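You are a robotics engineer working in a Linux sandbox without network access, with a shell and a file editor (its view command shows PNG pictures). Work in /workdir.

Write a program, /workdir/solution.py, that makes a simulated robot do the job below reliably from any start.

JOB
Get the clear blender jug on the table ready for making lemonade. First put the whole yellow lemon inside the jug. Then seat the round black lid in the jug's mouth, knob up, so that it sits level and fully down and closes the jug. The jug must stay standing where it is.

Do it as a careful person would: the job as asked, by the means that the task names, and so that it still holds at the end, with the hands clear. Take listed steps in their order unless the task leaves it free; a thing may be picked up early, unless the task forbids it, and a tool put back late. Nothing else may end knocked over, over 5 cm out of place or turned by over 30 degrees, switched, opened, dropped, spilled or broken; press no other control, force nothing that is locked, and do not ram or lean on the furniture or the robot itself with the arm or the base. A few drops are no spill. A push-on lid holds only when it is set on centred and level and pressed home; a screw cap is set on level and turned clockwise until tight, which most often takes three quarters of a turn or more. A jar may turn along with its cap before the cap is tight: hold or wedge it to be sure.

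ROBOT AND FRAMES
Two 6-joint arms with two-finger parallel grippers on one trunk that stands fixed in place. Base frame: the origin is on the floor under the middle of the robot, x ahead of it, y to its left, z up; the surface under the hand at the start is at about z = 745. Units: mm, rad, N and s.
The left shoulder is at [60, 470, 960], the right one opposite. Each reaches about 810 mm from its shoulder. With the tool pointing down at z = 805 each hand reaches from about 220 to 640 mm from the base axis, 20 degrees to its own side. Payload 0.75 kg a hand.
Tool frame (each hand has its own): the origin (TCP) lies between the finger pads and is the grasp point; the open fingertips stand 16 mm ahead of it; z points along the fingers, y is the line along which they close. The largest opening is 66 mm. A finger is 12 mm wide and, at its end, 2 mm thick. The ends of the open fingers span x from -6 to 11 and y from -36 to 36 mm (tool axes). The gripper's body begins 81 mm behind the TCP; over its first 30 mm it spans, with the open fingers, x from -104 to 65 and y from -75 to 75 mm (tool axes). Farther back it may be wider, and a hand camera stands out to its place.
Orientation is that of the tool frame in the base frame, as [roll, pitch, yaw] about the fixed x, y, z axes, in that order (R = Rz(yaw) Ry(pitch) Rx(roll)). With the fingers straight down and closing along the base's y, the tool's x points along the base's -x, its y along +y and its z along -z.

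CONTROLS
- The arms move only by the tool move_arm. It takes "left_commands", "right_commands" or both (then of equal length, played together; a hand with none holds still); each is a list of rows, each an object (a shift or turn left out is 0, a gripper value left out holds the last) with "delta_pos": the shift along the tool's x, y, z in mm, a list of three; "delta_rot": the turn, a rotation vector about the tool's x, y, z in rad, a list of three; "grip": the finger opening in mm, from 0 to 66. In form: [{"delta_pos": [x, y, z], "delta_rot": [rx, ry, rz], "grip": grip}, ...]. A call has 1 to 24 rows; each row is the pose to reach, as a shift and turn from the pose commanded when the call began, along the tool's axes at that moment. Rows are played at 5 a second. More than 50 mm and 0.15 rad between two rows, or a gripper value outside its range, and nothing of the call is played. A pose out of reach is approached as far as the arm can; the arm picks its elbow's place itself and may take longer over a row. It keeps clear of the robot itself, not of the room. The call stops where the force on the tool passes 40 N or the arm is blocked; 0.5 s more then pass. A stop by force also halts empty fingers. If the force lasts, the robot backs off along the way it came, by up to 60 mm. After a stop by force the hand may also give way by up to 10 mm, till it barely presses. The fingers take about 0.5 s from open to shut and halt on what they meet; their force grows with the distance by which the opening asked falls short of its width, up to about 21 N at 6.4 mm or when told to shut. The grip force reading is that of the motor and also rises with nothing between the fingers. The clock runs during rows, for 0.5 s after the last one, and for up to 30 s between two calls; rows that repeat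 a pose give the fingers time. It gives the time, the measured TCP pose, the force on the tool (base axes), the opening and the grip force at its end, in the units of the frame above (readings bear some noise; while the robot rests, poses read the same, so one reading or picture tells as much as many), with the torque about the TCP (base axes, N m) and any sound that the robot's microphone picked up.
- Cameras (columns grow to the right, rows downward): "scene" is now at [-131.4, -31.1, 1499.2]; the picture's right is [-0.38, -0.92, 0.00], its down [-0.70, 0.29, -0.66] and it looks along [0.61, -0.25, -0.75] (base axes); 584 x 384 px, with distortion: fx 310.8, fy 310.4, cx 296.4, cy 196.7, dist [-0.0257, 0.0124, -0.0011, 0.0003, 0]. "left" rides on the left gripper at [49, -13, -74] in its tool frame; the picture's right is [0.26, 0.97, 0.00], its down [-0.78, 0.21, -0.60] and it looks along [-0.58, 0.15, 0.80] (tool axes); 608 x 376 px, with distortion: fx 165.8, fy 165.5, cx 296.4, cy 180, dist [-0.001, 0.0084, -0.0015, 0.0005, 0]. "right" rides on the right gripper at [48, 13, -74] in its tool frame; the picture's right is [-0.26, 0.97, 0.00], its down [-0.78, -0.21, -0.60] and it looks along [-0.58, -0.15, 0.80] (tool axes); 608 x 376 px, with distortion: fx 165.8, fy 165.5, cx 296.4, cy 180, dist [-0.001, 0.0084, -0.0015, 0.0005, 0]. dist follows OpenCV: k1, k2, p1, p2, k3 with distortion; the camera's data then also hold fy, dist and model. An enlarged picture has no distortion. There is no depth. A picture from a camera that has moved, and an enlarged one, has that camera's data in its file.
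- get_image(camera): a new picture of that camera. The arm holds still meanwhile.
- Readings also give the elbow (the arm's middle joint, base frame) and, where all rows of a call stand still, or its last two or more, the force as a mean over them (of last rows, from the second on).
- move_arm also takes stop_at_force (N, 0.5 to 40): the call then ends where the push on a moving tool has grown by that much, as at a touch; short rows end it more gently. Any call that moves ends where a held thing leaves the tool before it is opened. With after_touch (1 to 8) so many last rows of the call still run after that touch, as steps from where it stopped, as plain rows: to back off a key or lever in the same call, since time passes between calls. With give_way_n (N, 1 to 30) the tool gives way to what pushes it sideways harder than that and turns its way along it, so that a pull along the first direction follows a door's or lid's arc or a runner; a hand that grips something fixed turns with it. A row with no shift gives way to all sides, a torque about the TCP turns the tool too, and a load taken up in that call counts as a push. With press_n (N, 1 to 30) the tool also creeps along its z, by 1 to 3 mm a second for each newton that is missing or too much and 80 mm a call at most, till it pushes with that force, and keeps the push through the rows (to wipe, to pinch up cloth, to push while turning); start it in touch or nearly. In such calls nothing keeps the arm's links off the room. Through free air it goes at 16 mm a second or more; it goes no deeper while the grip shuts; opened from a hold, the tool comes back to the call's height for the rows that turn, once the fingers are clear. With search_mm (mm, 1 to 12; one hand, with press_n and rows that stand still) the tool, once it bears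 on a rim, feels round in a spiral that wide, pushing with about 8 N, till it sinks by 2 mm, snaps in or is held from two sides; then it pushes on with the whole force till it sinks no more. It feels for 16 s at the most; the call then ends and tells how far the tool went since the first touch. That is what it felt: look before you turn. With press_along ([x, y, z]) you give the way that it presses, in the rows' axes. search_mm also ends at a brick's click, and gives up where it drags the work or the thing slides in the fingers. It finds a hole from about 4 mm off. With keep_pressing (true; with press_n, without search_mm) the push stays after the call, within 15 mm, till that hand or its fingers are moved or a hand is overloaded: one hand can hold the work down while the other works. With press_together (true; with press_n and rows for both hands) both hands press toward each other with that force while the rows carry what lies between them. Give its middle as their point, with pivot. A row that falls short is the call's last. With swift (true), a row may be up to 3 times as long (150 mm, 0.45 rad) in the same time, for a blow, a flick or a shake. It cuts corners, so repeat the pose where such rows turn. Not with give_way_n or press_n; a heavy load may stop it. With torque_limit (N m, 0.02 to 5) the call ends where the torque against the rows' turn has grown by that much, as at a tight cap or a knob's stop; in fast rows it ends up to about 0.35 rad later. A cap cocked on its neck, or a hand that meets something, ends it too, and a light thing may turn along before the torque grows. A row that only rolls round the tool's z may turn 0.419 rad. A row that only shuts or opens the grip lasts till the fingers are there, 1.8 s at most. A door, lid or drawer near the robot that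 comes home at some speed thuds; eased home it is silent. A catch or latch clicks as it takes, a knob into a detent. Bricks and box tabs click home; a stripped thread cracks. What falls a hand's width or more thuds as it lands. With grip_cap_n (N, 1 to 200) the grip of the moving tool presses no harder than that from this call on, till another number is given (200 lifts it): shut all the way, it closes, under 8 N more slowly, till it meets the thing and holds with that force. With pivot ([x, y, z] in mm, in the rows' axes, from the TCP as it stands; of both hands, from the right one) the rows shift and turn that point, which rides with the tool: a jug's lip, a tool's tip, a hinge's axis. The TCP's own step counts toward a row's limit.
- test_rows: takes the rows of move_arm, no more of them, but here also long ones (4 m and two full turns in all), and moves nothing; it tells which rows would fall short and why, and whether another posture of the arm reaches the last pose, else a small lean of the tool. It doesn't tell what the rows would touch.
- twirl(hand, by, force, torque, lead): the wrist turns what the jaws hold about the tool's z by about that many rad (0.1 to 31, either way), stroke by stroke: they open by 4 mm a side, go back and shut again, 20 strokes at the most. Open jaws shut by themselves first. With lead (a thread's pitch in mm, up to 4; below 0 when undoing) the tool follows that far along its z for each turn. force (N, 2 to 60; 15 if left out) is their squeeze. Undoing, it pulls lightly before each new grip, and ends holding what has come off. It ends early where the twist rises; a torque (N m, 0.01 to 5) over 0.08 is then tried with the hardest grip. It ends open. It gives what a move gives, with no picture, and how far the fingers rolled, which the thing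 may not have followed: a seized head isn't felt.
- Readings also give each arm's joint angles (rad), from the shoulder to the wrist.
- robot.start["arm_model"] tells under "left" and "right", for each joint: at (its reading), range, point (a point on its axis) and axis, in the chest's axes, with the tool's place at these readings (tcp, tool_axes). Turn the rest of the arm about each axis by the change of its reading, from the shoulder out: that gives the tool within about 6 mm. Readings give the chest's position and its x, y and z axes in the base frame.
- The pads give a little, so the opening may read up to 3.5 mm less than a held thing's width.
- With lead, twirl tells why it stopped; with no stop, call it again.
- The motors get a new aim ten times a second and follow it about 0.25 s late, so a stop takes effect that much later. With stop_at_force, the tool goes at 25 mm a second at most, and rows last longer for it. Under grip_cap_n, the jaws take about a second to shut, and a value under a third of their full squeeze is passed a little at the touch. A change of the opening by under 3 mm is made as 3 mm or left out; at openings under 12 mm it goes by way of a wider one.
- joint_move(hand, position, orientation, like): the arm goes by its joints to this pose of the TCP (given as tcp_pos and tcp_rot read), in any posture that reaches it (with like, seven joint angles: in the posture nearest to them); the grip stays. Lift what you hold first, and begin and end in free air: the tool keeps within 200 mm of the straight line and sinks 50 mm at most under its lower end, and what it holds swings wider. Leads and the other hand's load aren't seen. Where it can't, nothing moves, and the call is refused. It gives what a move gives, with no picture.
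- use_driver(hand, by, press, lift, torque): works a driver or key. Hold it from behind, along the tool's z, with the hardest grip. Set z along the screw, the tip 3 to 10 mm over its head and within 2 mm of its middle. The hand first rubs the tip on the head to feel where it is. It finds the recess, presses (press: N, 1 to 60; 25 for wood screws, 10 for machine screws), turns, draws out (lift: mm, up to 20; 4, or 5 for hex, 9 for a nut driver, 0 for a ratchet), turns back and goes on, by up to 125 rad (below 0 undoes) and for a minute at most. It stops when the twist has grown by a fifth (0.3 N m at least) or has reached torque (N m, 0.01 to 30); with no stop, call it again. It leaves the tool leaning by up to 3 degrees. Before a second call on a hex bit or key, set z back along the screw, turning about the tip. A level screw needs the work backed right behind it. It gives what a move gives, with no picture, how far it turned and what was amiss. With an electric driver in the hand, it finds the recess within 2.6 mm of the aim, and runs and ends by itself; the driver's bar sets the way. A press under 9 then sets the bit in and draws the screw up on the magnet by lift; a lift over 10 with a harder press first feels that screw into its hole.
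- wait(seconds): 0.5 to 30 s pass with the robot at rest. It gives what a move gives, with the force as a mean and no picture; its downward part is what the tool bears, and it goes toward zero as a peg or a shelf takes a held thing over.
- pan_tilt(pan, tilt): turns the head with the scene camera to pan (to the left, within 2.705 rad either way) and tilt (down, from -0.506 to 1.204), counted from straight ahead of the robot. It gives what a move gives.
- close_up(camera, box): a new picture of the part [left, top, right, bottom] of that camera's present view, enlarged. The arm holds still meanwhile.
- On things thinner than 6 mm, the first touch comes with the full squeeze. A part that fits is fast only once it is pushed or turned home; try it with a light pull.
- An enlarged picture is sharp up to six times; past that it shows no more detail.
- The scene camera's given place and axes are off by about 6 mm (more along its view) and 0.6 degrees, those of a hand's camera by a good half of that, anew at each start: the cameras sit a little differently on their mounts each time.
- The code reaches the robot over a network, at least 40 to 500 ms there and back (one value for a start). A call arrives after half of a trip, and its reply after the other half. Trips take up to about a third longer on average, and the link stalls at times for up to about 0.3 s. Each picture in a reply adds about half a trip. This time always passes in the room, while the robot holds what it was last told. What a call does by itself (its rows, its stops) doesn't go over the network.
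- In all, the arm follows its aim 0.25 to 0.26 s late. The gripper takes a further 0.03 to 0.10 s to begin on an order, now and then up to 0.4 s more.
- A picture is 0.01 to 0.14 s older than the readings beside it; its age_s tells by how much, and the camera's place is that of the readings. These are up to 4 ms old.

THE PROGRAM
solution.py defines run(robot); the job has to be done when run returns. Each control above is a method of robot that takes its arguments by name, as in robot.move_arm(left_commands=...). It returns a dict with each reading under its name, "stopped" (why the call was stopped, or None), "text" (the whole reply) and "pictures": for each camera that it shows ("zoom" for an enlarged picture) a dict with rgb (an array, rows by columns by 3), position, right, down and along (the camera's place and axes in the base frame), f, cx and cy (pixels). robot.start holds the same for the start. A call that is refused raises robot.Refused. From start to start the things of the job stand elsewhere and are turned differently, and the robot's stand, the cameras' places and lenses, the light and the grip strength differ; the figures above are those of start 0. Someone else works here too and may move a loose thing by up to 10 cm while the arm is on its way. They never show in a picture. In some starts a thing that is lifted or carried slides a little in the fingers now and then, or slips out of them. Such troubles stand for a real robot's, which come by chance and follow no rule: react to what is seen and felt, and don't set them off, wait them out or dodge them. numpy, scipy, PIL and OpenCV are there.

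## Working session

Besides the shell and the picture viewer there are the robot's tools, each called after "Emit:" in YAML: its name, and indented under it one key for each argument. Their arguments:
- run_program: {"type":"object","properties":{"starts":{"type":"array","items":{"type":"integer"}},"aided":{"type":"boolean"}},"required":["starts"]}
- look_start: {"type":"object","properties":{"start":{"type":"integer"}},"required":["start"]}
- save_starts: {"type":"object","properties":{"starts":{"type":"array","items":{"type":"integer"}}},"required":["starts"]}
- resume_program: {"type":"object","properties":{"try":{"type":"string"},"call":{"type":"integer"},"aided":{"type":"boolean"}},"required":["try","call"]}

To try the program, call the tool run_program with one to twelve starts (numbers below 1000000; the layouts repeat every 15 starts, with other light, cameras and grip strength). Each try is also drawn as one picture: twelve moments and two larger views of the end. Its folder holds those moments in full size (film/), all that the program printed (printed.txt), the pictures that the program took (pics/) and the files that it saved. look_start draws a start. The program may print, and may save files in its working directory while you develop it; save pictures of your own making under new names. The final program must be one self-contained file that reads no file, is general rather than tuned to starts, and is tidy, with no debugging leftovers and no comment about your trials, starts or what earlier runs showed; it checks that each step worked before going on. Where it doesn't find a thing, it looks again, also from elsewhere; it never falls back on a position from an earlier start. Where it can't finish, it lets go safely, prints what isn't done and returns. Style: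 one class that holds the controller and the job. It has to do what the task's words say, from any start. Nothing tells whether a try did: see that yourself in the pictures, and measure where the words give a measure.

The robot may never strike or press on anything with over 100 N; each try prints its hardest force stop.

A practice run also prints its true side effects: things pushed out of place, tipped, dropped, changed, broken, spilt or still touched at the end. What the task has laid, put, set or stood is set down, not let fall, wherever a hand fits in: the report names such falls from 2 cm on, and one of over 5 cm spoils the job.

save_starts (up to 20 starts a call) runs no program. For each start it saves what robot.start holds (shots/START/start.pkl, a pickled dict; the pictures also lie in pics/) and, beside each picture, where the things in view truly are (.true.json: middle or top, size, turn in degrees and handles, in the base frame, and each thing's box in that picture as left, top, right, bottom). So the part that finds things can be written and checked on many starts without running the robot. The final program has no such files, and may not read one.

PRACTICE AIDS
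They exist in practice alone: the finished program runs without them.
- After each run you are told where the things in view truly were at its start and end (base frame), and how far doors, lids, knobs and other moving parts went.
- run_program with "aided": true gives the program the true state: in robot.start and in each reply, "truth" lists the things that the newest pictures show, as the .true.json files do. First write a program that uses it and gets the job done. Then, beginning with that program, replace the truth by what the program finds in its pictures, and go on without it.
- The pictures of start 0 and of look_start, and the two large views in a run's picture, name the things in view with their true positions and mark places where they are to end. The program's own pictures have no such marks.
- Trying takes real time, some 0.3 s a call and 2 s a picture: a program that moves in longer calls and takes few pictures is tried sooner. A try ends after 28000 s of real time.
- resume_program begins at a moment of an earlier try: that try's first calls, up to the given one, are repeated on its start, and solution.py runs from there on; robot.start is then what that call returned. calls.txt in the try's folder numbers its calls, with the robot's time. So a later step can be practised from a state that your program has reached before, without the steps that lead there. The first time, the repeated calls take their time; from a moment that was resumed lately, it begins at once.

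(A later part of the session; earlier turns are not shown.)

```bash
cd /workdir && sed -n 400,972p solution.py | head -290
```

```text
        return [(start[0] + share * (end[0] - start[0]), self.pose_for(hand, first + share * (last - first))[1])
                for share in np.arange(1, count) / count] + [end]

    def play(self, hand, poses, grip=None, **options):
        """Command the poses as they are. False if the robot stopped on the way."""
        for first in range(0, len(poses), 24):
            pos, rot = self.command[hand]
            part = poses[first:first + 24]
            rows = [{"delta_pos": (rot.T @ (p - pos)).tolist(), "delta_rot": rotvec(rot.T @ r).tolist()} for p, r in part]
            if grip is not None:
                rows = [dict(row, grip=grip) for row in rows]
            self.state = self.robot.move_arm(**{hand + "_commands": rows}, **options)
            self.command[hand] = part[-1]
            if self.state["stopped"]:
                self.command[hand] = self.pose(hand)
                self.joint_bias[hand], self.shoulder_way[hand] = np.zeros(6), 0.0
                return False
        return True

    def follow(self, hand, goal, step):
        """Go straight to the goal, allowing for the shoulder's sag and friction and for each joint's last lag."""
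        here = self.pose(hand)
        shoulder, commands = self.joints_for(hand, *here)[1], [self.command[hand]]
        for pose in self.steps(hand, here, goal, step):
            pose = self.drawn_in(hand, *pose, reach=REACH + 8)
            joints = self.joints_for(hand, *pose)
            if abs(joints[1] - shoulder) > 0.003:
                self.shoulder_way[hand], shoulder = np.sign(joints[1] - shoulder), joints[1]
            lever = np.hypot(*self.wrist(hand, *pose)[:2])
            aim = joints - self.joint_bias[hand]
            aim[1] += 0.013 - 5e-5 * lever + self.shoulder_way[hand] * (0.004 + 2.3e-5 * lever)
            commands += self.steps(hand, commands[-1], self.pose_for(hand, aim), 45.0)
        if not self.play(hand, commands[1:] + commands[-1:] * 2):
            return False
        lag = self.joints_for(hand, *self.pose(hand)) - joints
        self.joint_bias[hand] = np.clip(self.joint_bias[hand] + 0.6 * lag, -0.03, 0.03)
        return True

    def move(self, hand, *goals, step=25.0):
        """Go through the goals. Near full stretch the joints' friction alone can trip the force stop,
        so a move that stops there is tried twice more, slowly."""
        for goal in goals:
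            for pace in (step, min(step, 8.0), min(step, 4.0)):
                if self.follow(hand, goal, pace):
                    break
                if "force" not in self.state["stopped"] or self.span(hand, *self.pose(hand)) < EASY_SPAN - 10:
                    return False
            else:
                return False
        return True

    def reach_pose(self, hand, goal, within=1.5):
        """Go to a nearby pose slowly, and correct until the readings agree."""
        for _ in range(6):
            if not self.move(hand, goal, step=9.0):
                return False
            if np.linalg.norm(self.pose(hand)[0] - goal[0]) < within:
                break
        return True

    def grip(self, hand, opening, **options):
        self.play(hand, [self.command[hand]] * 8, grip=opening, **options)

    def opening(self, hand):
        return self.state[hand + "_opening"]

    def park(self, hand):
        home = np.array([330.0, 450.0 if hand == "left" else -450.0, TABLE + 400.0])
        if np.linalg.norm(self.pose(hand)[0] - home) > 30:
            self.move(hand, self.above(hand, *self.pose(hand)), (home, leaning(0.0, 0.0)), step=35.0)

    # Planning

    def spheres(self, hand, pos, rot):
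        """Spheres that enclose the hand and the forearm."""
        upper_arm = Rotation.from_euler("ZY", self.joints_for(hand, pos, rot)[:2]).apply([self.links[hand][0], 0, 0])
        forearm = self.shoulder[hand] + np.linspace(upper_arm, self.wrist(hand, pos, rot), 9)
        return np.r_[np.c_[pos + HAND_SPHERES[:, :3] @ rot.T, HAND_SPHERES[:, 3]], np.c_[forearm, np.full(9, 40.0)]]

    def gap(self, spheres):
        """The spheres' distance from the jug, its handle and the robot's own stand."""
        local = spheres[:, :3] - self.mouth
        wall = np.hypot(np.hypot(*local[:, :2].T) - JUG_RADIUS + 2, np.maximum(local[:, 2], 0)) - 3
        bar = np.outer(JUG_HANDLE[:, 0], level(self.handle)) + np.outer(JUG_HANDLE[:, 1], UP)
        handle = np.linalg.norm(local[:, None] - bar, axis=2).min(axis=1) - 14
        stand = np.hypot(np.maximum(spheres[:, 0] - STAND_EDGE, 0), np.maximum(spheres[:, 2] - STAND_TOP, 0)) + 15
        return (np.minimum.reduce([wall, handle, stand]) - spheres[:, 3]).min()

    def approach(self, hand, pos, rot):
        """The way down to a grasp: from the height of travel, then along the fingers."""
        near = pos - 70 * rot[:, 2]
        top = self.above(hand, near, rot)[0]
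        return [(p, rot) for p in (top, (top + near) / 2, near, pos - 45 * rot[:, 2], pos - 22 * rot[:, 2], pos)]

    def strain(self, hand, pos, rot):
        return max(0.0, self.span(hand, pos, rot) - EASY_SPAN)

    def approach_gap(self, hand, pos, rot):
        way = self.approach(hand, pos, rot)
        if not all(self.reachable(hand, *way[i]) for i in (5, 2, 0)):
            return -np.inf
        places = [*np.linspace(way[0][0], way[2][0], 7), way[3][0], way[4][0], pos]
        return self.gap(np.concatenate([self.spheres(hand, place, rot) for place in places]))

    def lifting_gap(self, hand, pos, rot, centre):
        """How near the lid at centre comes to the jug when it is taken up with this grasp."""
        way = self.approach(hand, pos, rot)
        edge = centre + np.array([60 * level(angle) - 9 * UP for angle in np.linspace(0, 2 * np.pi, 24)])
        swept = np.concatenate([edge + place - pos for place in np.linspace(way[0][0], way[2][0], 12)])
        return self.gap(np.c_[swept, np.full(len(swept), 14.0)])

    @staticmethod
    def lemon_grasp(centre, axis, pointing, closing):
        """The pose that holds the lemon across its axis, with the fingertips clear of the table."""
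        y = unit(np.cross(pointing, axis))
        y = y * np.sign(y @ closing)
        rot = np.c_[np.cross(y, pointing), y, pointing]
        lowest = 16 * pointing[2] - 36 * abs(y[2]) - 6 * abs(rot[2, 0])
        return centre - rot @ PAD - max(0.0, (lowest + LEMON_RADIUS - 6) / pointing[2]) * pointing, rot

    @staticmethod
    def lid_grasp(centre, axis, rot):
        """The pose that holds the knob with the fingertips down at its foot; rot is the tool's turn for a level lid."""
        offset = np.r_[-(rot @ [3.5, 0.0, 12.0])[:2], KNOB_FOOT - (rot @ FINGER_END)[2]]
        slant = turn(np.cross(UP, axis))
        return centre + slant @ offset, slant @ rot

    def plan_release(self, hand):
        """The cost, the tool's turn and the depth under the rim for letting go of the lemon: as deep in the jug
        as the hand fits, and so that the head camera sees it over the mouth."""
        plans, over = [], self.mouth + 55 * UP
        border = over + LEMON_RADIUS * np.array([level(angle) for angle in np.linspace(0, 2 * np.pi, 24)])
        for tilt in np.radians(np.arange(0, 56, 5)):
            for aside in np.radians([0, -30, 30]):
                rot = leaning(self.heading(hand, self.mouth) + aside, tilt)
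                if self.reachable(hand, over, rot):
                    depth = -20
                    while depth < 60 and self.gap(self.spheres(hand, self.mouth - (depth + 3) * UP - rot @ PAD, rot)) > 10:
                        depth += 3
                    shown = in_sight(self.eye, self.spheres(hand, over, rot), border).mean()
                    cost = 12 * tilt + 4 * abs(aside) - 0.5 * depth + 80 * max(0, 0.6 - shown) + self.strain(hand, over, rot)
                    plans.append((cost, rot, depth))
        return min(plans, key=lambda plan: plan[0], default=None)

    def plan_lemon(self, centre, axis):
        """The hand and its turn for taking the lemon across this axis. None if no hand gets at it."""
        plans = []
        for hand in HANDS:
            release = self.plan_release(hand)
            for tilt in np.radians(np.arange(0, 51, 5) if release else []):
                for heading in np.radians(np.arange(0, 360, 20 if tilt else 360)):
                    pointing = leaning(heading, tilt)[:, 2]
                    for side in (1, -1):
                        pos, rot = self.lemon_grasp(centre, axis, pointing, side * np.cross(pointing, axis))
                        short = (centre - pos) @ pointing
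                        gap = self.approach_gap(hand, pos, rot) if short < 10 else -np.inf
                        if gap > 5:
                            cost = (30 * tilt + 30 * abs(rot[2, 1]) + short + 2 * max(0, 35 - gap) + release[0]
                                    + self.strain(hand, pos, rot) + 2 * abs(self.joints_for(hand, pos, rot)[5]))
                            plans.append((cost, hand, rot))
        return min(plans, key=lambda plan: plan[0])[1:] if plans else None

    def plan_lid(self, centre, axis):
        """The hand, and its turns for taking the lid and for seating it. None if no hand gets at the knob."""
        plans = []
        for hand in HANDS:
            for tilt in np.radians(np.arange(5, 56, 2.5)):
                over_jug = leaning(self.heading(hand, self.mouth), tilt)
                if not self.reachable(hand, self.mouth + 80 * UP, over_jug):
                    continue
                for aside in np.radians(np.arange(-90, 91, 10)):
                    at_lid = leaning(self.heading(hand, centre) + aside, tilt)
                    pos, rot = self.lid_grasp(centre, axis, at_lid)
                    gap = self.approach_gap(hand, pos, rot)
                    if gap > 5:
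                        cost = (57 * tilt + 6 * abs(aside) + 1.5 * max(0, 35 - gap)
                                + 1.5 * max(0, 30 - self.lifting_gap(hand, pos, rot, centre))
                                + self.strain(hand, pos, rot))
                        plans.append((cost, hand, at_lid, over_jug))
        return min(plans, key=lambda plan: plan[0])[1:] if plans else None

    # Seeing

    def corrected(self, camera, pic):
        """The picture with its camera's true place, and with spheres for the robot's parts that may hide things."""
        if camera == "scene":
            arms = np.concatenate([self.spheres(hand, *self.pose(hand)) for hand in HANDS])
            return dict(pic, camera=camera, position=pic["position"] - self.eye_error,
                        blockers=arms + np.r_[self.head_error, 3.0])
        pos, rot = self.pose(camera)
        fingers = HAND_SPHERES[np.abs(HAND_SPHERES[:, 1]) > 30]
        inward = np.outer(np.sign(fingers[:, 1]), [0, (OPEN - self.opening(camera)) / 2, 0])
        return dict(pic, camera=camera, position=pic["position"] - rot @ self.mount_error[camera][0],
                    blockers=np.c_[pos + (fingers[:, :3] - inward) @ rot.T, fingers[:, 3] + 2])

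    def picture(self, camera):
        return self.corrected(camera, self.robot.get_image(camera=camera)["pictures"][camera])

    def head_picture(self, view):
        if view != self.head_view:
            self.state, self.head_view = self.robot.pan_tilt(pan=view[0], tilt=view[1]), view
        return self.picture("scene")

    def enlarge(self, pic, centre, radius):
        """A new picture of a ball round centre, from the camera that took pic."""
        height, width = pic["rgb"].shape[:2]
        ball = np.array([(radius * np.cos(t), radius * np.sin(t)) for t in np.linspace(-1.5, 1.5, 11)])
        border = project(pic, outline(pic, ball, centre, UP, 24)[0])
        low, high = np.maximum(border.min(axis=0), 0), np.minimum(border.max(axis=0), [width, height])
        half = np.clip(((high - low) / [width, height]).max(), 1 / 6, 1.0) * np.array([width, height]) / 2
        middle = np.clip((low + high) / 2, half, [width, height] - half)
        reply = self.robot.close_up(camera=pic["camera"], box=np.r_[middle - half, middle + half].tolist())
        return self.corrected(pic["camera"], reply["pictures"]["zoom"])

    def calibrate(self, hand, pic):
        """Find how the hand's camera sits on its mount, from where the open fingertips show."""
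        if self.mount_error[hand][1] > 0.9 or self.opening(hand) < OPEN - 1:
            return pic
        pos, rot = self.pose(hand)
        mirror = 1 if hand == "right" else -1

        def fingertip_edges(view, centre, _):
            sets = []
            for side, corners in zip((mirror, -mirror), FINGERTIPS * [1, mirror, 1]):
                for start, end in zip(corners, corners[1:]):
                    points = centre + np.linspace(start, end, 12)[2:-2] @ rot.T
                    normal = side * unit(np.diff(project(view, points[[0, -1]]), axis=0))[:, ::-1] * [1, -1]
                    sets.append(edge_set(points, np.repeat(normal, 8, axis=0), 1, 0.08))
            return np.concatenate(sets)

        zoom = dict(self.enlarge(pic, pos + 8 * rot[:, 2], 40), blockers=np.zeros((0, 4)))
        image = brightness(zoom)
        guess = seek(zoom, image, fingertip_edges, pos, UP, 10, 1.0)
        seen, _, match = fit(zoom, image, fingertip_edges, guess, UP, [4, 4, 4, 1e-4, 1e-4, 1e-4], (5, 3, 2, 1.5))
        if match > max(0.6, self.mount_error[hand][1]):
            self.mount_error[hand] = (self.mount_error[hand][0] + rot.T @ (seen - pos), match)
            return dict(pic, position=pic["position"] - (seen - pos))
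        return pic

    def views(self):
        """Pictures of the table: from the head, and then, for what it didn't show, from the hands."""
        for hand in HANDS:
            self.park(hand)
        for view in HEAD_VIEWS:
            yield self.head_picture(view)
        for hand in HANDS[::-1]:
            for angle in (0.35, 0.95):
                heading = angle if hand == "right" else -angle
                self.move(hand, (self.shoulder[hand] + 400 * level(heading) + 160 * UP, leaning(heading, 0.2)))
                yield self.picture(hand)
            self.park(hand)

    def find(self, name, guesses, measure):
        for pic in self.views():
            for guess in guesses(pic):
                found = measure(pic, guess)
                if found is not None:
                    return found
        raise RuntimeError(f"the {name} is not to be seen")

    def measure_lemon(self, pic, centre, axis=None):
        """The lemon's middle and axis. The head camera is too far off to judge its distance: it keeps the height."""
        zoom = self.enlarge(pic, centre, 66)
        image, fits = yellowness(zoom), []
        for way in [level(angle) for angle in np.arange(8) * np.pi / 4] if axis is None else [axis, -axis]:
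            guess = seek(zoom, image, lemon_edges, centre, way, 22, 2.0)
            fits.append(fit(zoom, image, lemon_edges, guess, way, [15, 15, 15, 0.1, 0.1, 0.6], (10, 7, 4, 3, 2.5)))
        seen, axis, match = max(fits, key=lambda result: result[2])
        if match < 0.5 or inside_edges(zoom, yellow_mask(zoom), lemon_edges, seen, axis, 0.75) < 0.5:
            return None
        return at_height(zoom, project(zoom, seen), centre[2]) if pic["camera"] == "scene" else seen, axis

    def measure_lid(self, pic, centre, axis=UP, reach=21.0):
        zoom = self.enlarge(pic, centre, 76 + reach)
        image, fits = brightness(zoom), []
        for way in [axis] + [unit(axis + 0.2 * level(angle)) for angle in np.arange(6) * np.pi / 3]:
            guess = seek(zoom, image, lid_edges, centre, way, reach, 1.75)
            fits.append(fit(zoom, image, lid_edges, guess, way, [15, 15, 12, 0.07, 0.07, 0.07], (6, 4, 2.5, 1.5, 1.5)))
            if fits[-1][2] > 0.8:
                break
        centre, axis, match = max(fits, key=lambda result: result[2])
        disc, around = (inside_edges(zoom, image, lid_edges, centre, axis, scale) for scale in (0.8, 1.12))
        return (centre, axis) if match > 0.58 and around - disc > 0.2 else None

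    def measure_jug(self, pic, mouth):
        """The middle of the jug's mouth, its axis and its handle's heading, as seen from the side."""
        zoom = self.enlarge(pic, mouth - 100 * UP, 135)
        image, give = blueness(zoom), 0.012 if pic["camera"] == "scene" else 0.07
        mouth = seek(zoom, image, foot_edges, mouth, UP, 12, 1.5)
        mouth, _, foot_match = fit(zoom, image, foot_edges, mouth, UP, [15, 15, 10, 1e-4, 1e-4, 1e-4], (5, 3, 2))
```

```bash
cd /workdir && sed -n 690,972p solution.py; ls runs/019_start204 runs/019_start204/film; for s in 200 201 204 205 207 208 209 210 212 220; do echo "== $s"; cat runs/019_start$s/printed.txt; done
```

```text
        mouth, axis, match = fit(zoom, image, jug_edges, mouth, UP, [10, 10, 10, give, give, give], (5, 3.5, 2.5, 2, 1.5))
        if foot_match < 0.35 or match < 0.45:
            return None
        angles = np.radians(np.arange(0, 360, 3))
        bars = np.array([mouth + np.outer(JUG_HANDLE[:, 0], level(a)) + np.outer(JUG_HANDLE[:, 1], axis) for a in angles])
        beside = [np.nan_to_num(sample(image, project(zoom, bars + 16 * way * zoom["right"])), nan=9.0) for way in (-1, 1)]
        shade = np.nan_to_num(sample(image, project(zoom, bars)), nan=9.0)
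        darkness = np.clip(np.maximum(*beside) - shade, -0.2, 0.5).mean(axis=1) - 0.5 * np.minimum(shade, 6).mean(axis=1)
        return mouth, axis, angles[darkness.argmax()]

    def find_jug(self):
        """Find the jug and measure it with the head turned toward it. Its known height corrects the camera's place."""
        known = [] if self.mouth is None else [self.mouth]
        found = self.find("jug", lambda pic: known + jug_guesses(pic), self.measure_jug)
        sight = unit(found[0] - self.eye)
        self.jug_view = (float(np.arctan2(sight[1], sight[0])), float(min(1.2, -np.arcsin(sight[2]))))
        mouth, self.jug_axis, self.handle = self.measure_jug(self.head_picture(self.jug_view), found[0]) or found
        error = sight * (mouth[2] - TABLE - JUG_HEIGHT) / sight[2]
        self.mouth, self.eye_error = mouth - error, self.eye_error + error

    def lemon_in_jug(self):
        pic = self.head_picture(self.jug_view)
        middle = self.mouth - 145 * self.jug_axis
        marks = np.arange(-44, 45, 4.0)
        across = np.stack(np.meshgrid(marks, marks), axis=-1) @ np.array([pic["right"], pic["down"]])
        shown = np.nan_to_num(sample(yellow_mask(pic, 0.3).astype(np.float32), project(pic, middle + across)))
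        return 16 * shown[np.linalg.norm(across, axis=-1) < 45].sum() > 700

    # Grasping by sight

    @staticmethod
    def triangulate(sightings, known_axis):
        """Where the tool's reading meets a thing, and the turn from the tool's read axes to its true ones.

        Each sighting is the tool's position, and the thing's middle and axis as the hand camera put them.
        """
        rows, values = [np.c_[np.zeros((3, 3)), np.eye(3) / 0.06]], [np.zeros(3)]
        for pos, centre, axis in sightings:
            error = 0.4 + 0.015 * np.linalg.norm(centre - pos)
            rows.append(np.c_[np.eye(3), np.cross(np.eye(3), centre - pos)] / error)
            values.append(centre / error)
            if known_axis is not None:
                rows.append(np.c_[np.zeros((3, 3)), np.cross(np.eye(3), axis)] / 0.025)
                values.append((axis - known_axis) / 0.025)
        solution = np.linalg.lstsq(np.concatenate(rows), np.concatenate(values), rcond=None)[0]
        return solution[:3], turn(solution[3:])

    def home_in(self, hand, centre, axis, grasp, guesses, measure, axis_known):
        """Come down on a thing stage by stage, looking at each. False if it has gone or the way is blocked."""
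        planned, sightings, skew = centre, [], np.eye(3)
        centre = centre - self.head_error
        self.grip(hand, OPEN)
        for stage, tolerance in ((0, 0), (1, 0), (2, 0), (3, 0), (4, 0), (5, 3), (5, 7)):
            pos, rot = self.approach(hand, *grasp(centre, axis))[stage]
            goal = self.drawn_in(hand, pos, skew.T @ rot, REACH + 8)
            if stage == 0:
                arrived = self.move(hand, self.above(hand, *self.pose(hand)), goal)
            else:
                arrived = self.move(hand, goal, step=18.0) if stage < 3 else self.reach_pose(hand, goal, 2.0)
            if not arrived:
                return False
            pos = self.pose(hand)[0]
            pic = self.calibrate(hand, self.picture(hand))
            expected = pos + skew.T @ (centre - pos)
            near = [guess for guess in ([] if sightings else guesses(pic)) if np.linalg.norm(guess - expected) < 55]
            seen = measure(pic, (near + [expected])[0], skew.T @ axis)
            if seen is None and stage == 0:
                continue
            leeway = 10 + 0.2 * np.linalg.norm(pos - sightings[-1][0]) if sightings else 55
            if seen is None or np.linalg.norm(seen[0] - expected) > leeway:
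                return False
            sightings.append((pos, *seen))
            centre, skew = self.triangulate(sightings, axis if axis_known else None)
            if not axis_known:
                axis = unit(skew @ seen[1] * [1, 1, 0])
            if np.linalg.norm(grasp(centre, axis)[0] - pos) < tolerance:
                if np.linalg.norm(planned - centre) < 30:
                    self.head_error = planned - centre
                self.hold = rot.T @ (centre - pos) * [1, 0, 1], rot.T @ axis
                return True
        return False

    def withdraw(self, hand, distance=70):
        """Back out along the fingers, then rise to the height of travel."""
        pos, rot = self.pose(hand)
        back = pos - distance * rot[:, 2], rot
        return self.move(hand, back, self.above(hand, *back), step=20.0)

    def holds(self, hand):
        return 35 < self.opening(hand) < OPEN - 3

    def close_on(self, hand, squeeze):
        self.picked_at[hand] = self.pose(hand)
        self.grip(hand, 0.0, grip_cap_n=squeeze)
        return self.holds(hand)

    def see_held(self, hand, measure):
        """The held thing's middle and axis by the head camera, or None. Notes how the readings relate to them."""
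        if not self.holds(hand):
            return None
        pos, rot = self.pose(hand)
        centre = pos + rot @ self.hold[0]
        seen = measure(self.head_picture(self.jug_view), centre + self.head_error, rot @ self.hold[1])
        if seen is not None:
            self.head_error, self.hold = seen[0] - centre, (self.hold[0], rot.T @ seen[1])
        return seen

    def holding_at(self, centre, rot):
        """The pose that has the held thing where the head camera sees centre."""
        return centre - self.head_error - rot @ self.hold[0], rot

    def let_go(self, hand):
        """Set what the hand still holds back where it came from, and clear the hand."""
        if self.holds(hand) and hand in self.picked_at:
            way = self.approach(hand, *self.picked_at[hand])
            if self.move(hand, self.above(hand, *self.pose(hand)), way[0], way[2]):
                self.move(hand, way[-1], step=8.0)
        self.picked_at.pop(hand, None)
        self.grip(hand, OPEN)
        self.withdraw(hand, 70 if self.pose(hand)[0][2] < TABLE + 80 else 0)

    # The lemon

    def choose_lemon_grasp(self, centre, axis):
        """The hand and its grasp: square to the lemon's axis where a hand can get at it so, or else a little askew."""
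        for askew in (np.eye(3), turn(0.45 * UP), turn(-0.45 * UP)):
            plan = self.plan_lemon(centre, askew @ axis)
            if plan is not None:
                hand, rot = plan
                return hand, lambda c, a: self.lemon_grasp(c, askew @ a, rot[:, 2], rot[:, 1])
        raise RuntimeError("no hand can take the lemon where it lies")

    def pick_lemon(self, hand, centre, axis, grasp):
        return (self.home_in(hand, centre, axis, grasp, lemon_guesses, self.measure_lemon, axis_known=False)
                and self.close_on(hand, LEMON_SQUEEZE) and self.withdraw(hand) and self.holds(hand))

    def lower_lemon(self, hand):
        """Centre the lemon over the mouth and open the hand inside it; at the rim if the centring isn't confirmed."""
        _, rot, depth = self.plan_release(hand)
        if not self.move(hand, self.above(hand, *self.holding_at(self.mouth, rot))):
            return False
        pos, turned = self.pose(hand)
        seen = self.measure_lemon(self.picture(hand), pos + turned @ self.hold[0], turned @ self.hold[1])
        if seen is not None:
            self.hold = turned.T @ (seen[0] - pos) * [1, 0, 1], turned.T @ seen[1]
        for height in (60, 50, 45):
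            if not self.reach_pose(hand, self.holding_at(self.mouth + height * UP, rot), 3.0) or not self.holds(hand):
                return False
            seen = self.see_held(hand, self.measure_lemon)
            if seen is not None and np.hypot(*(seen[0] - self.mouth)[:2]) < 3.5:
                break
        else:
            depth = min(depth, -5)
        if not all(self.reach_pose(hand, self.holding_at(self.mouth + height * UP, rot), 3.0) for height in (25, -depth)):
            return False
        self.grip(hand, OPEN)
        return True

    def put_lemon_in(self):
        for _ in range(ATTEMPTS):
            self.find_jug()
            if self.lemon_in_jug():
                return
            centre, axis = self.find("lemon", lemon_guesses, self.measure_lemon)
            hand, grasp = self.choose_lemon_grasp(centre, axis)
            if self.pick_lemon(hand, centre, axis, grasp):
                self.lower_lemon(hand)
            self.let_go(hand)
        raise RuntimeError("the lemon could not be brought into the jug")

    # The lid

    def pick_lid(self, hand, centre, axis, rot):
        lift = 70 if centre[2] < TABLE + 100 else 0
        return (self.home_in(hand, centre, axis, lambda c, a: self.lid_grasp(c, a, rot),
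                             lid_guesses, self.measure_lid, axis_known=True)
                and self.close_on(hand, FULL_SQUEEZE) and self.withdraw(hand, lift) and self.holds(hand))

    def draw_lid_nearer(self, centre):
        """Slide a lid whose knob is out of reach over the table, with the shut fingertips on its near side."""
        hand = min(HANDS, key=lambda side: np.linalg.norm(centre - self.shoulder[side]))
        distance, heading = np.hypot(*(centre - self.shoulder[hand])[:2]), self.heading(hand, centre)
        rot = leaning(heading, np.interp(distance, (735, 775), (0.66, 0.75)))
        offset = 9 * UP - np.interp(distance, (750, 785), (42, 54)) * level(heading) - rot @ FINGER_END
        if not 700 < distance < 810 or self.gap(self.spheres(hand, centre + offset - 70 * level(heading), rot)) < 10:
            raise RuntimeError("no hand can take the lid where it lies")
        if self.home_in(hand, centre, UP, lambda c, _: (c + offset, rot), lid_guesses, self.measure_lid, axis_known=True):
            self.grip(hand, 0.0)
            pos, rot = self.pose(hand)
            pos, upright = pos - 15 * UP, turn(0.25 * level(heading + np.pi / 2)) @ rot
            end = pos + (rot - upright) @ FINGER_END - (distance - 675) * level(heading)
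            self.move(hand, (pos, rot), (end, upright), (end + 30 * UP, upright), step=5.0)
        self.let_go(hand)

    def seat(self):
        return self.mouth + LID_SEAT * self.jug_axis

    def is_seated(self, centre, axis):
        off = centre - self.seat()
        return angle_between(axis, self.jug_axis) < 0.04 and np.hypot(*off[:2]) < 7 and off[2] < 5

    def centre_lid(self, hand, target):
        """Bring the lid level to the target, looking after each move. False if the lid is lost or the arm stops."""
        for _ in range(6):
            seen = self.see_held(hand, self.measure_lid)
            if seen is None:
                return False
            off, slant = seen[0] - target, angle_between(seen[1], self.jug_axis)
            if np.hypot(*off[:2]) < 1.2 and abs(off[2]) < 4 and slant < 0.03:
                break
            rot = (turn(np.cross(seen[1], self.jug_axis)) if slant > 0.02 else np.eye(3)) @ self.pose(hand)[1]
            clearance = 12 if np.hypot(*off[:2]) > 4 or slant > 0.05 else 0
            if not self.reach_pose(hand, self.holding_at(target + clearance * UP, rot), 1.0):
                return False
        return True

    def sink(self, hand, start, depths):
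        """Lower the tool straight down from the pose start, to one depth after the other."""
        return self.move(hand, *[(start[0] - depth * UP, start[1]) for depth in depths], step=4.0)

    def seat_lid(self, hand, rot):
        """Carry the lid over the jug, lower it in, press it down and let go. A lid that catches on the rim
        slants away from that side, which tells how to correct the aim."""
        aim = self.seat() + HOVER * UP
        if not self.move(hand, self.above(hand, *self.holding_at(aim, rot))):
            return False
        for _ in range(5):
            if not self.centre_lid(hand, aim):
                return False
            start = self.holding_at(aim, self.pose(hand)[1])
            self.sink(hand, start, (4, 8, 13, HOVER - 2, HOVER + 3))
            seen = self.see_held(hand, self.measure_lid)
            if seen is not None and angle_between(seen[1], self.jug_axis) < 0.04:
                self.sink(hand, start, (HOVER + 10,))
                seen = self.see_held(hand, self.measure_lid)
            if not self.holds(hand):
                return False
            if seen is not None and self.is_seated(*seen):
                self.play(hand, [self.pose(hand)] * 2)
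                self.grip(hand, OPEN)
                return self.withdraw(hand, 25)
            if seen is not None:
                aim = aim + 3.0 * unit((seen[1] - self.jug_axis) * [1, 1, 0])
            self.sink(hand, start, (-12,))
        return False

    def close_jug(self):
        for _ in range(ATTEMPTS):
            for hand in HANDS:
                self.park(hand)
            lid = self.measure_lid(self.head_picture(self.jug_view), self.seat(), self.jug_axis, 35.0)
            if lid is not None and self.is_seated(*lid):
                return
            if lid is None:
                self.put_lemon_in()
                lid = self.find("lid", lid_guesses, self.measure_lid)
            centre, axis = lid[0], lid[1] if angle_between(lid[1], UP) > 0.07 else UP
            plan = self.plan_lid(centre, axis)
            if plan is None:
                self.draw_lid_nearer(centre)
                continue
            hand, at_lid, over_jug = plan
            if self.pick_lid(hand, centre, axis, at_lid):
                self.seat_lid(hand, over_jug)
            self.let_go(hand)
        raise RuntimeError("the lid could not be seated")

    def run(self):
        steps = [("put the lemon into the jug", self.put_lemon_in), ("seat the lid", self.close_jug)]
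        try:
            while steps:
                steps[0][1]()
                steps.pop(0)
            print("Done: the lemon is in the jug and the lid is seated.")
        except (RuntimeError, ValueError, cv2.error, self.robot.Refused) as trouble:
            print(f"Not done: {' and '.join(name for name, _ in steps)} ({trouble}).")
            for hand in HANDS:
                with contextlib.suppress(self.robot.Refused):
                    self.let_go(hand)


def run(robot):
    LemonadeJob(robot).run()
runs/019_start204:
calls.txt
film
film.png
pics
printed.txt
solution.py

runs/019_start204/film:
00_0s.png
01_31s.png
02_79s.png
03_91s.png
04_127s.png
05_175s.png
06_225s.png
07_241s.png
08_277s.png
09_296s.png
10_331s.png
11_359s.png
== 200
Done: the lemon is in the jug and the lid is seated.
== 201
Done: the lemon is in the jug and the lid is seated.
== 204
Done: the lemon is in the jug and the lid is seated.
== 205
Done: the lemon is in the jug and the lid is seated.
== 207
Done: the lemon is in the jug and the lid is seated.
== 208
Done: the lemon is in the jug and the lid is seated.
== 209
Done: the lemon is in the jug and the lid is seated.
== 210
Done: the lemon is in the jug and the lid is seated.
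== 212
Done: the lemon is in the jug and the lid is seated.
== 220
Done: the lemon is in the jug and the lid is seated.
```

View /workdir/runs/019_start204/film.png

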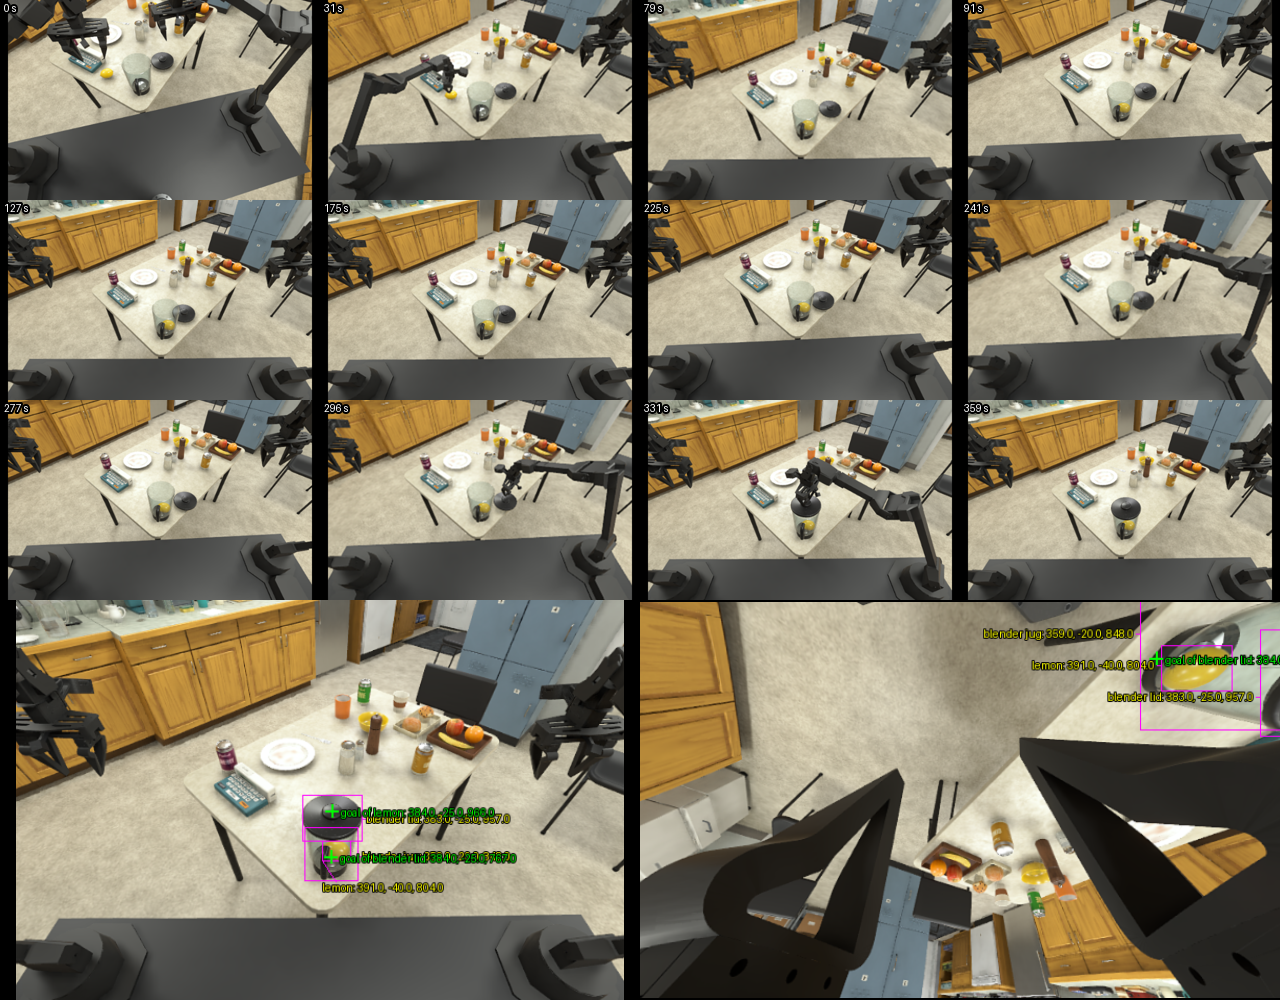

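```bash
cd /workdir && cat runs/019_start204/calls.txt | awk 'NR>85' | cut -c1-150 | grep -v -E "close_up" | head -170
```

```text
86 105.5 s move_arm
87 105.8 s get_image
89 108.2 s move_arm
90 108.4 s get_image
92 111.3 s move_arm
93 112.7 s move_arm
94 115.8 s move_arm
95 117.2 s move_arm
96 120.2 s move_arm
97 121.5 s pan_tilt
98 121.7 s get_image
100 123.6 s pan_tilt
101 123.9 s get_image
103 125.8 s pan_tilt
104 126.0 s get_image
106 126.6 s get_image
107 128.1 s pan_tilt
108 128.3 s get_image
110 131.8 s move_arm
111 133.2 s move_arm
112 137.1 s move_arm
113 137.4 s get_image
115 140.0 s move_arm
116 140.3 s get_image
118 142.8 s move_arm
119 143.1 s get_image
121 145.5 s move_arm
122 145.7 s get_image
124 147.9 s move_arm
125 149.2 s move_arm
126 149.5 s get_image
128 151.7 s move_arm
129 152.0 s get_image
131 154.9 s move_arm
132 157.0 s move_arm
133 159.7 s move_arm
134 161.1 s move_arm
135 164.0 s move_arm
136 165.4 s move_arm
137 168.7 s move_arm
138 170.1 s pan_tilt
139 170.3 s get_image
141 172.3 s pan_tilt
142 172.5 s get_image
144 174.4 s pan_tilt
145 174.6 s get_image
147 175.3 s get_image
148 176.7 s pan_tilt
149 176.9 s get_image
151 180.6 s move_arm
152 181.9 s move_arm
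153 185.9 s move_arm
154 186.1 s get_image
156 188.8 s move_arm
157 189.0 s get_image
159 191.7 s move_arm
160 191.9 s get_image
162 194.3 s move_arm
163 194.6 s get_image
165 196.8 s move_arm
166 198.1 s move_arm
167 198.4 s get_image
169 200.6 s move_arm
170 200.8 s get_image
172 203.8 s move_arm
173 205.7 s move_arm
174 208.7 s move_arm
175 210.9 s move_arm
176 213.7 s move_arm
177 215.0 s move_arm
178 216.3 s move_arm
179 217.7 s move_arm
180 221.0 s move_arm
181 222.3 s pan_tilt
182 222.5 s get_image
184 224.5 s pan_tilt
185 224.8 s get_image
187 226.6 s pan_tilt
188 226.8 s get_image
190 227.5 s get_image
191 228.9 s pan_tilt
192 229.2 s get_image
194 232.8 s move_arm
195 234.1 s move_arm
196 237.9 s move_arm
197 238.1 s get_image
199 240.9 s move_arm
200 241.1 s get_image
202 243.7 s move_arm
203 243.9 s get_image
205 246.4 s move_arm
206 247.7 s move_arm
207 247.9 s get_image
209 250.1 s move_arm
210 251.4 s move_arm
211 251.7 s get_image
213 253.9 s move_arm
214 254.1 s get_image
216 257.1 s move_arm
217 259.1 s move_arm
218 261.4 s move_arm
219 264.2 s move_arm
220 265.5 s move_arm
221 267.5 s move_arm
222 268.8 s move_arm
223 273.4 s move_arm
224 274.8 s pan_tilt
225 275.0 s get_image
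227 277.0 s pan_tilt
228 277.2 s get_image
230 279.1 s pan_tilt
231 279.3 s get_image
233 280.0 s get_image
234 281.4 s pan_tilt
235 281.7 s get_image
237 285.2 s move_arm
238 286.6 s move_arm
239 290.3 s move_arm
240 290.5 s get_image
242 293.1 s move_arm
243 293.3 s get_image
245 295.9 s move_arm
246 296.1 s get_image
248 298.6 s move_arm
249 299.9 s move_arm
250 301.3 s move_arm
251 301.5 s get_image
253 303.7 s move_arm
254 305.1 s move_arm
255 305.3 s get_image
257 307.5 s move_arm
258 308.8 s move_arm
259 309.1 s get_image
261 312.0 s move_arm
262 314.0 s move_arm
263 316.9 s move_arm
264 319.7 s move_arm
265 321.0 s pan_tilt
266 321.2 s get_image
268 323.6 s move_arm
269 324.9 s move_arm
270 325.2 s get_image
272 327.2 s move_arm
273 328.5 s move_arm
274 329.9 s move_arm
275 331.2 s move_arm
276 331.4 s get_image
278 333.1 s move_arm
279 334.4 s move_arm
280 336.1 s move_arm
281 337.6 s move_arm
282 338.9 s move_arm
283 339.1 s get_image
285 341.4 s move_arm
286 341.6 s get_image
288 343.2 s move_arm
289 345.7 s move_arm
290 347.3 s move_arm
291 348.9 s move_arm
292 351.2 s move_arm
293 352.6 s move_arm
294 353.9 s move_arm
295 355.2 s move_arm
296 358.8 s move_arm
297 359.0 s get_image
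```

```bash
cd /workdir && ls runs/019_start204/pics | grep png | tr '\n' ' '; ls *.py src; ls runs | head -80 | tr '\n' ' '
```

```text
000_left.png 000_right.png 000_scene.png 008_scene.png 009_zoom.png 011_scene.png 012_zoom.png 013_scene.png 015_scene.png 016_zoom.png 021_left.png 022_zoom.png 023_zoom.png 025_left.png 026_zoom.png 029_left.png 030_zoom.png 033_left.png 034_zoom.png 038_left.png 039_zoom.png 041_left.png 042_zoom.png 049_left.png 050_zoom.png 055_scene.png 056_zoom.png 070_scene.png 071_zoom.png 073_scene.png 074_zoom.png 075_scene.png 076_scene.png 077_zoom.png 079_scene.png 080_zoom.png 082_scene.png 083_zoom.png 084_scene.png 086_scene.png 087_zoom.png 092_right.png 093_zoom.png 094_zoom.png 096_right.png 097_zoom.png 100_right.png 101_zoom.png 103_right.png 104_zoom.png 113_scene.png 114_zoom.png 116_scene.png 117_zoom.png 119_scene.png 120_zoom.png 121_scene.png 123_scene.png 124_zoom.png 129_right.png 130_zoom.png 132_right.png 133_zoom.png 135_right.png 136_zoom.png 139_right.png 140_zoom.png 143_right.png 144_zoom.png 146_right.png 147_zoom.png 158_scene.png 159_zoom.png 161_scene.png 162_zoom.png 164_scene.png 165_zoom.png 166_scene.png 168_scene.png 169_zoom.png 173_right.png 174_zoom.png 177_right.png 178_zoom.png 180_right.png 181_zoom.png 183_right.png 184_zoom.png 188_right.png 189_zoom.png 191_right.png 192_zoom.png 205_scene.png 206_zoom.png 208_scene.png 209_zoom.png 211_scene.png 212_zoom.png 213_scene.png 215_scene.png 216_zoom.png 220_right.png 221_zoom.png 223_right.png 224_zoom.png 227_right.png 228_zoom.png 231_right.png 232_zoom.png 235_right.png 236_zoom.png 238_right.png 239_zoom.png 251_scene.png 252_zoom.png 254_scene.png 255_zoom.png 257_scene.png 258_zoom.png 259_scene.png 261_scene.png 262_zoom.png 266_right.png 267_zoom.png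 269_right.png 270_zoom.png 272_right.png 273_zoom.png 278_right.png 279_zoom.png 282_right.png 283_zoom.png 286_right.png 287_zoom.png 294_scene.png 295_zoom.png 298_scene.png 299_zoom.png 304_scene.png 305_zoom.png 311_scene.png 312_zoom.png 314_scene.png 315_zoom.png 325_scene.png 326_zoom.png an1.py
an2.py
cover.py
dev.py
devjob.py
final_v1.py
final_v2.py
mont.py
plan_test.py
plans.py
seq.py
show_truth.py
solution.py
summ.py
t1.py
t2.py
t3.py
t4.py
t5.py
t6.py
t7.py
u1.py
u2.py
u3.py
u4.py
u5.py
u6.py
u7.py

src:
__pycache__
ctl_old.py
job.py
job_v1.py
job_v2.py
job_v3.py
vis_old.py
002_start0 003_start0 004_start0 005_start2 006_start3 007_start2 008_start0 008_start1 008_start2 009_start10 009_start11 009_start12 009_start13 009_start14 009_start3 009_start4 009_start5 009_start6 009_start7 009_start8 009_start9 010_start10 010_start11 010_start12 010_start13 010_start14 010_start6 010_start7 010_start9 011_start6 012_start6 013_start6 014_start15 014_start16 014_start17 014_start18 014_start19 014_start20 014_start23 014_start25 014_start27 014_start29 015_start29 016_start101 016_start102 016_start103 016_start104 016_start105 016_start106 016_start107 016_start108 016_start109 016_start110 016_start111 016_start112 017_start113 017_start114 017_start115 018_start115 019_start200 019_start201 019_start204 019_start205 019_start207 019_start208 019_start209 019_start210 019_start212 019_start220 
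```

```bash
cd /workdir && python3 - <<'E'
import cv2,numpy as np
d='runs/019_start204/pics/'
rows=[['146_right','147_zoom','169_zoom'],['191_right','192_zoom','216_zoom'],['238_right','239_zoom','262_zoom'],['286_right','287_zoom','326_zoom']]
im=np.vstack([np.hstack([cv2.resize(cv2.imread(d+n+'.png'),(480,300)) for n in r]) for r in rows])
cv2.imwrite('/tmp/s204.png',im)
E
```

```text
(no output)
```

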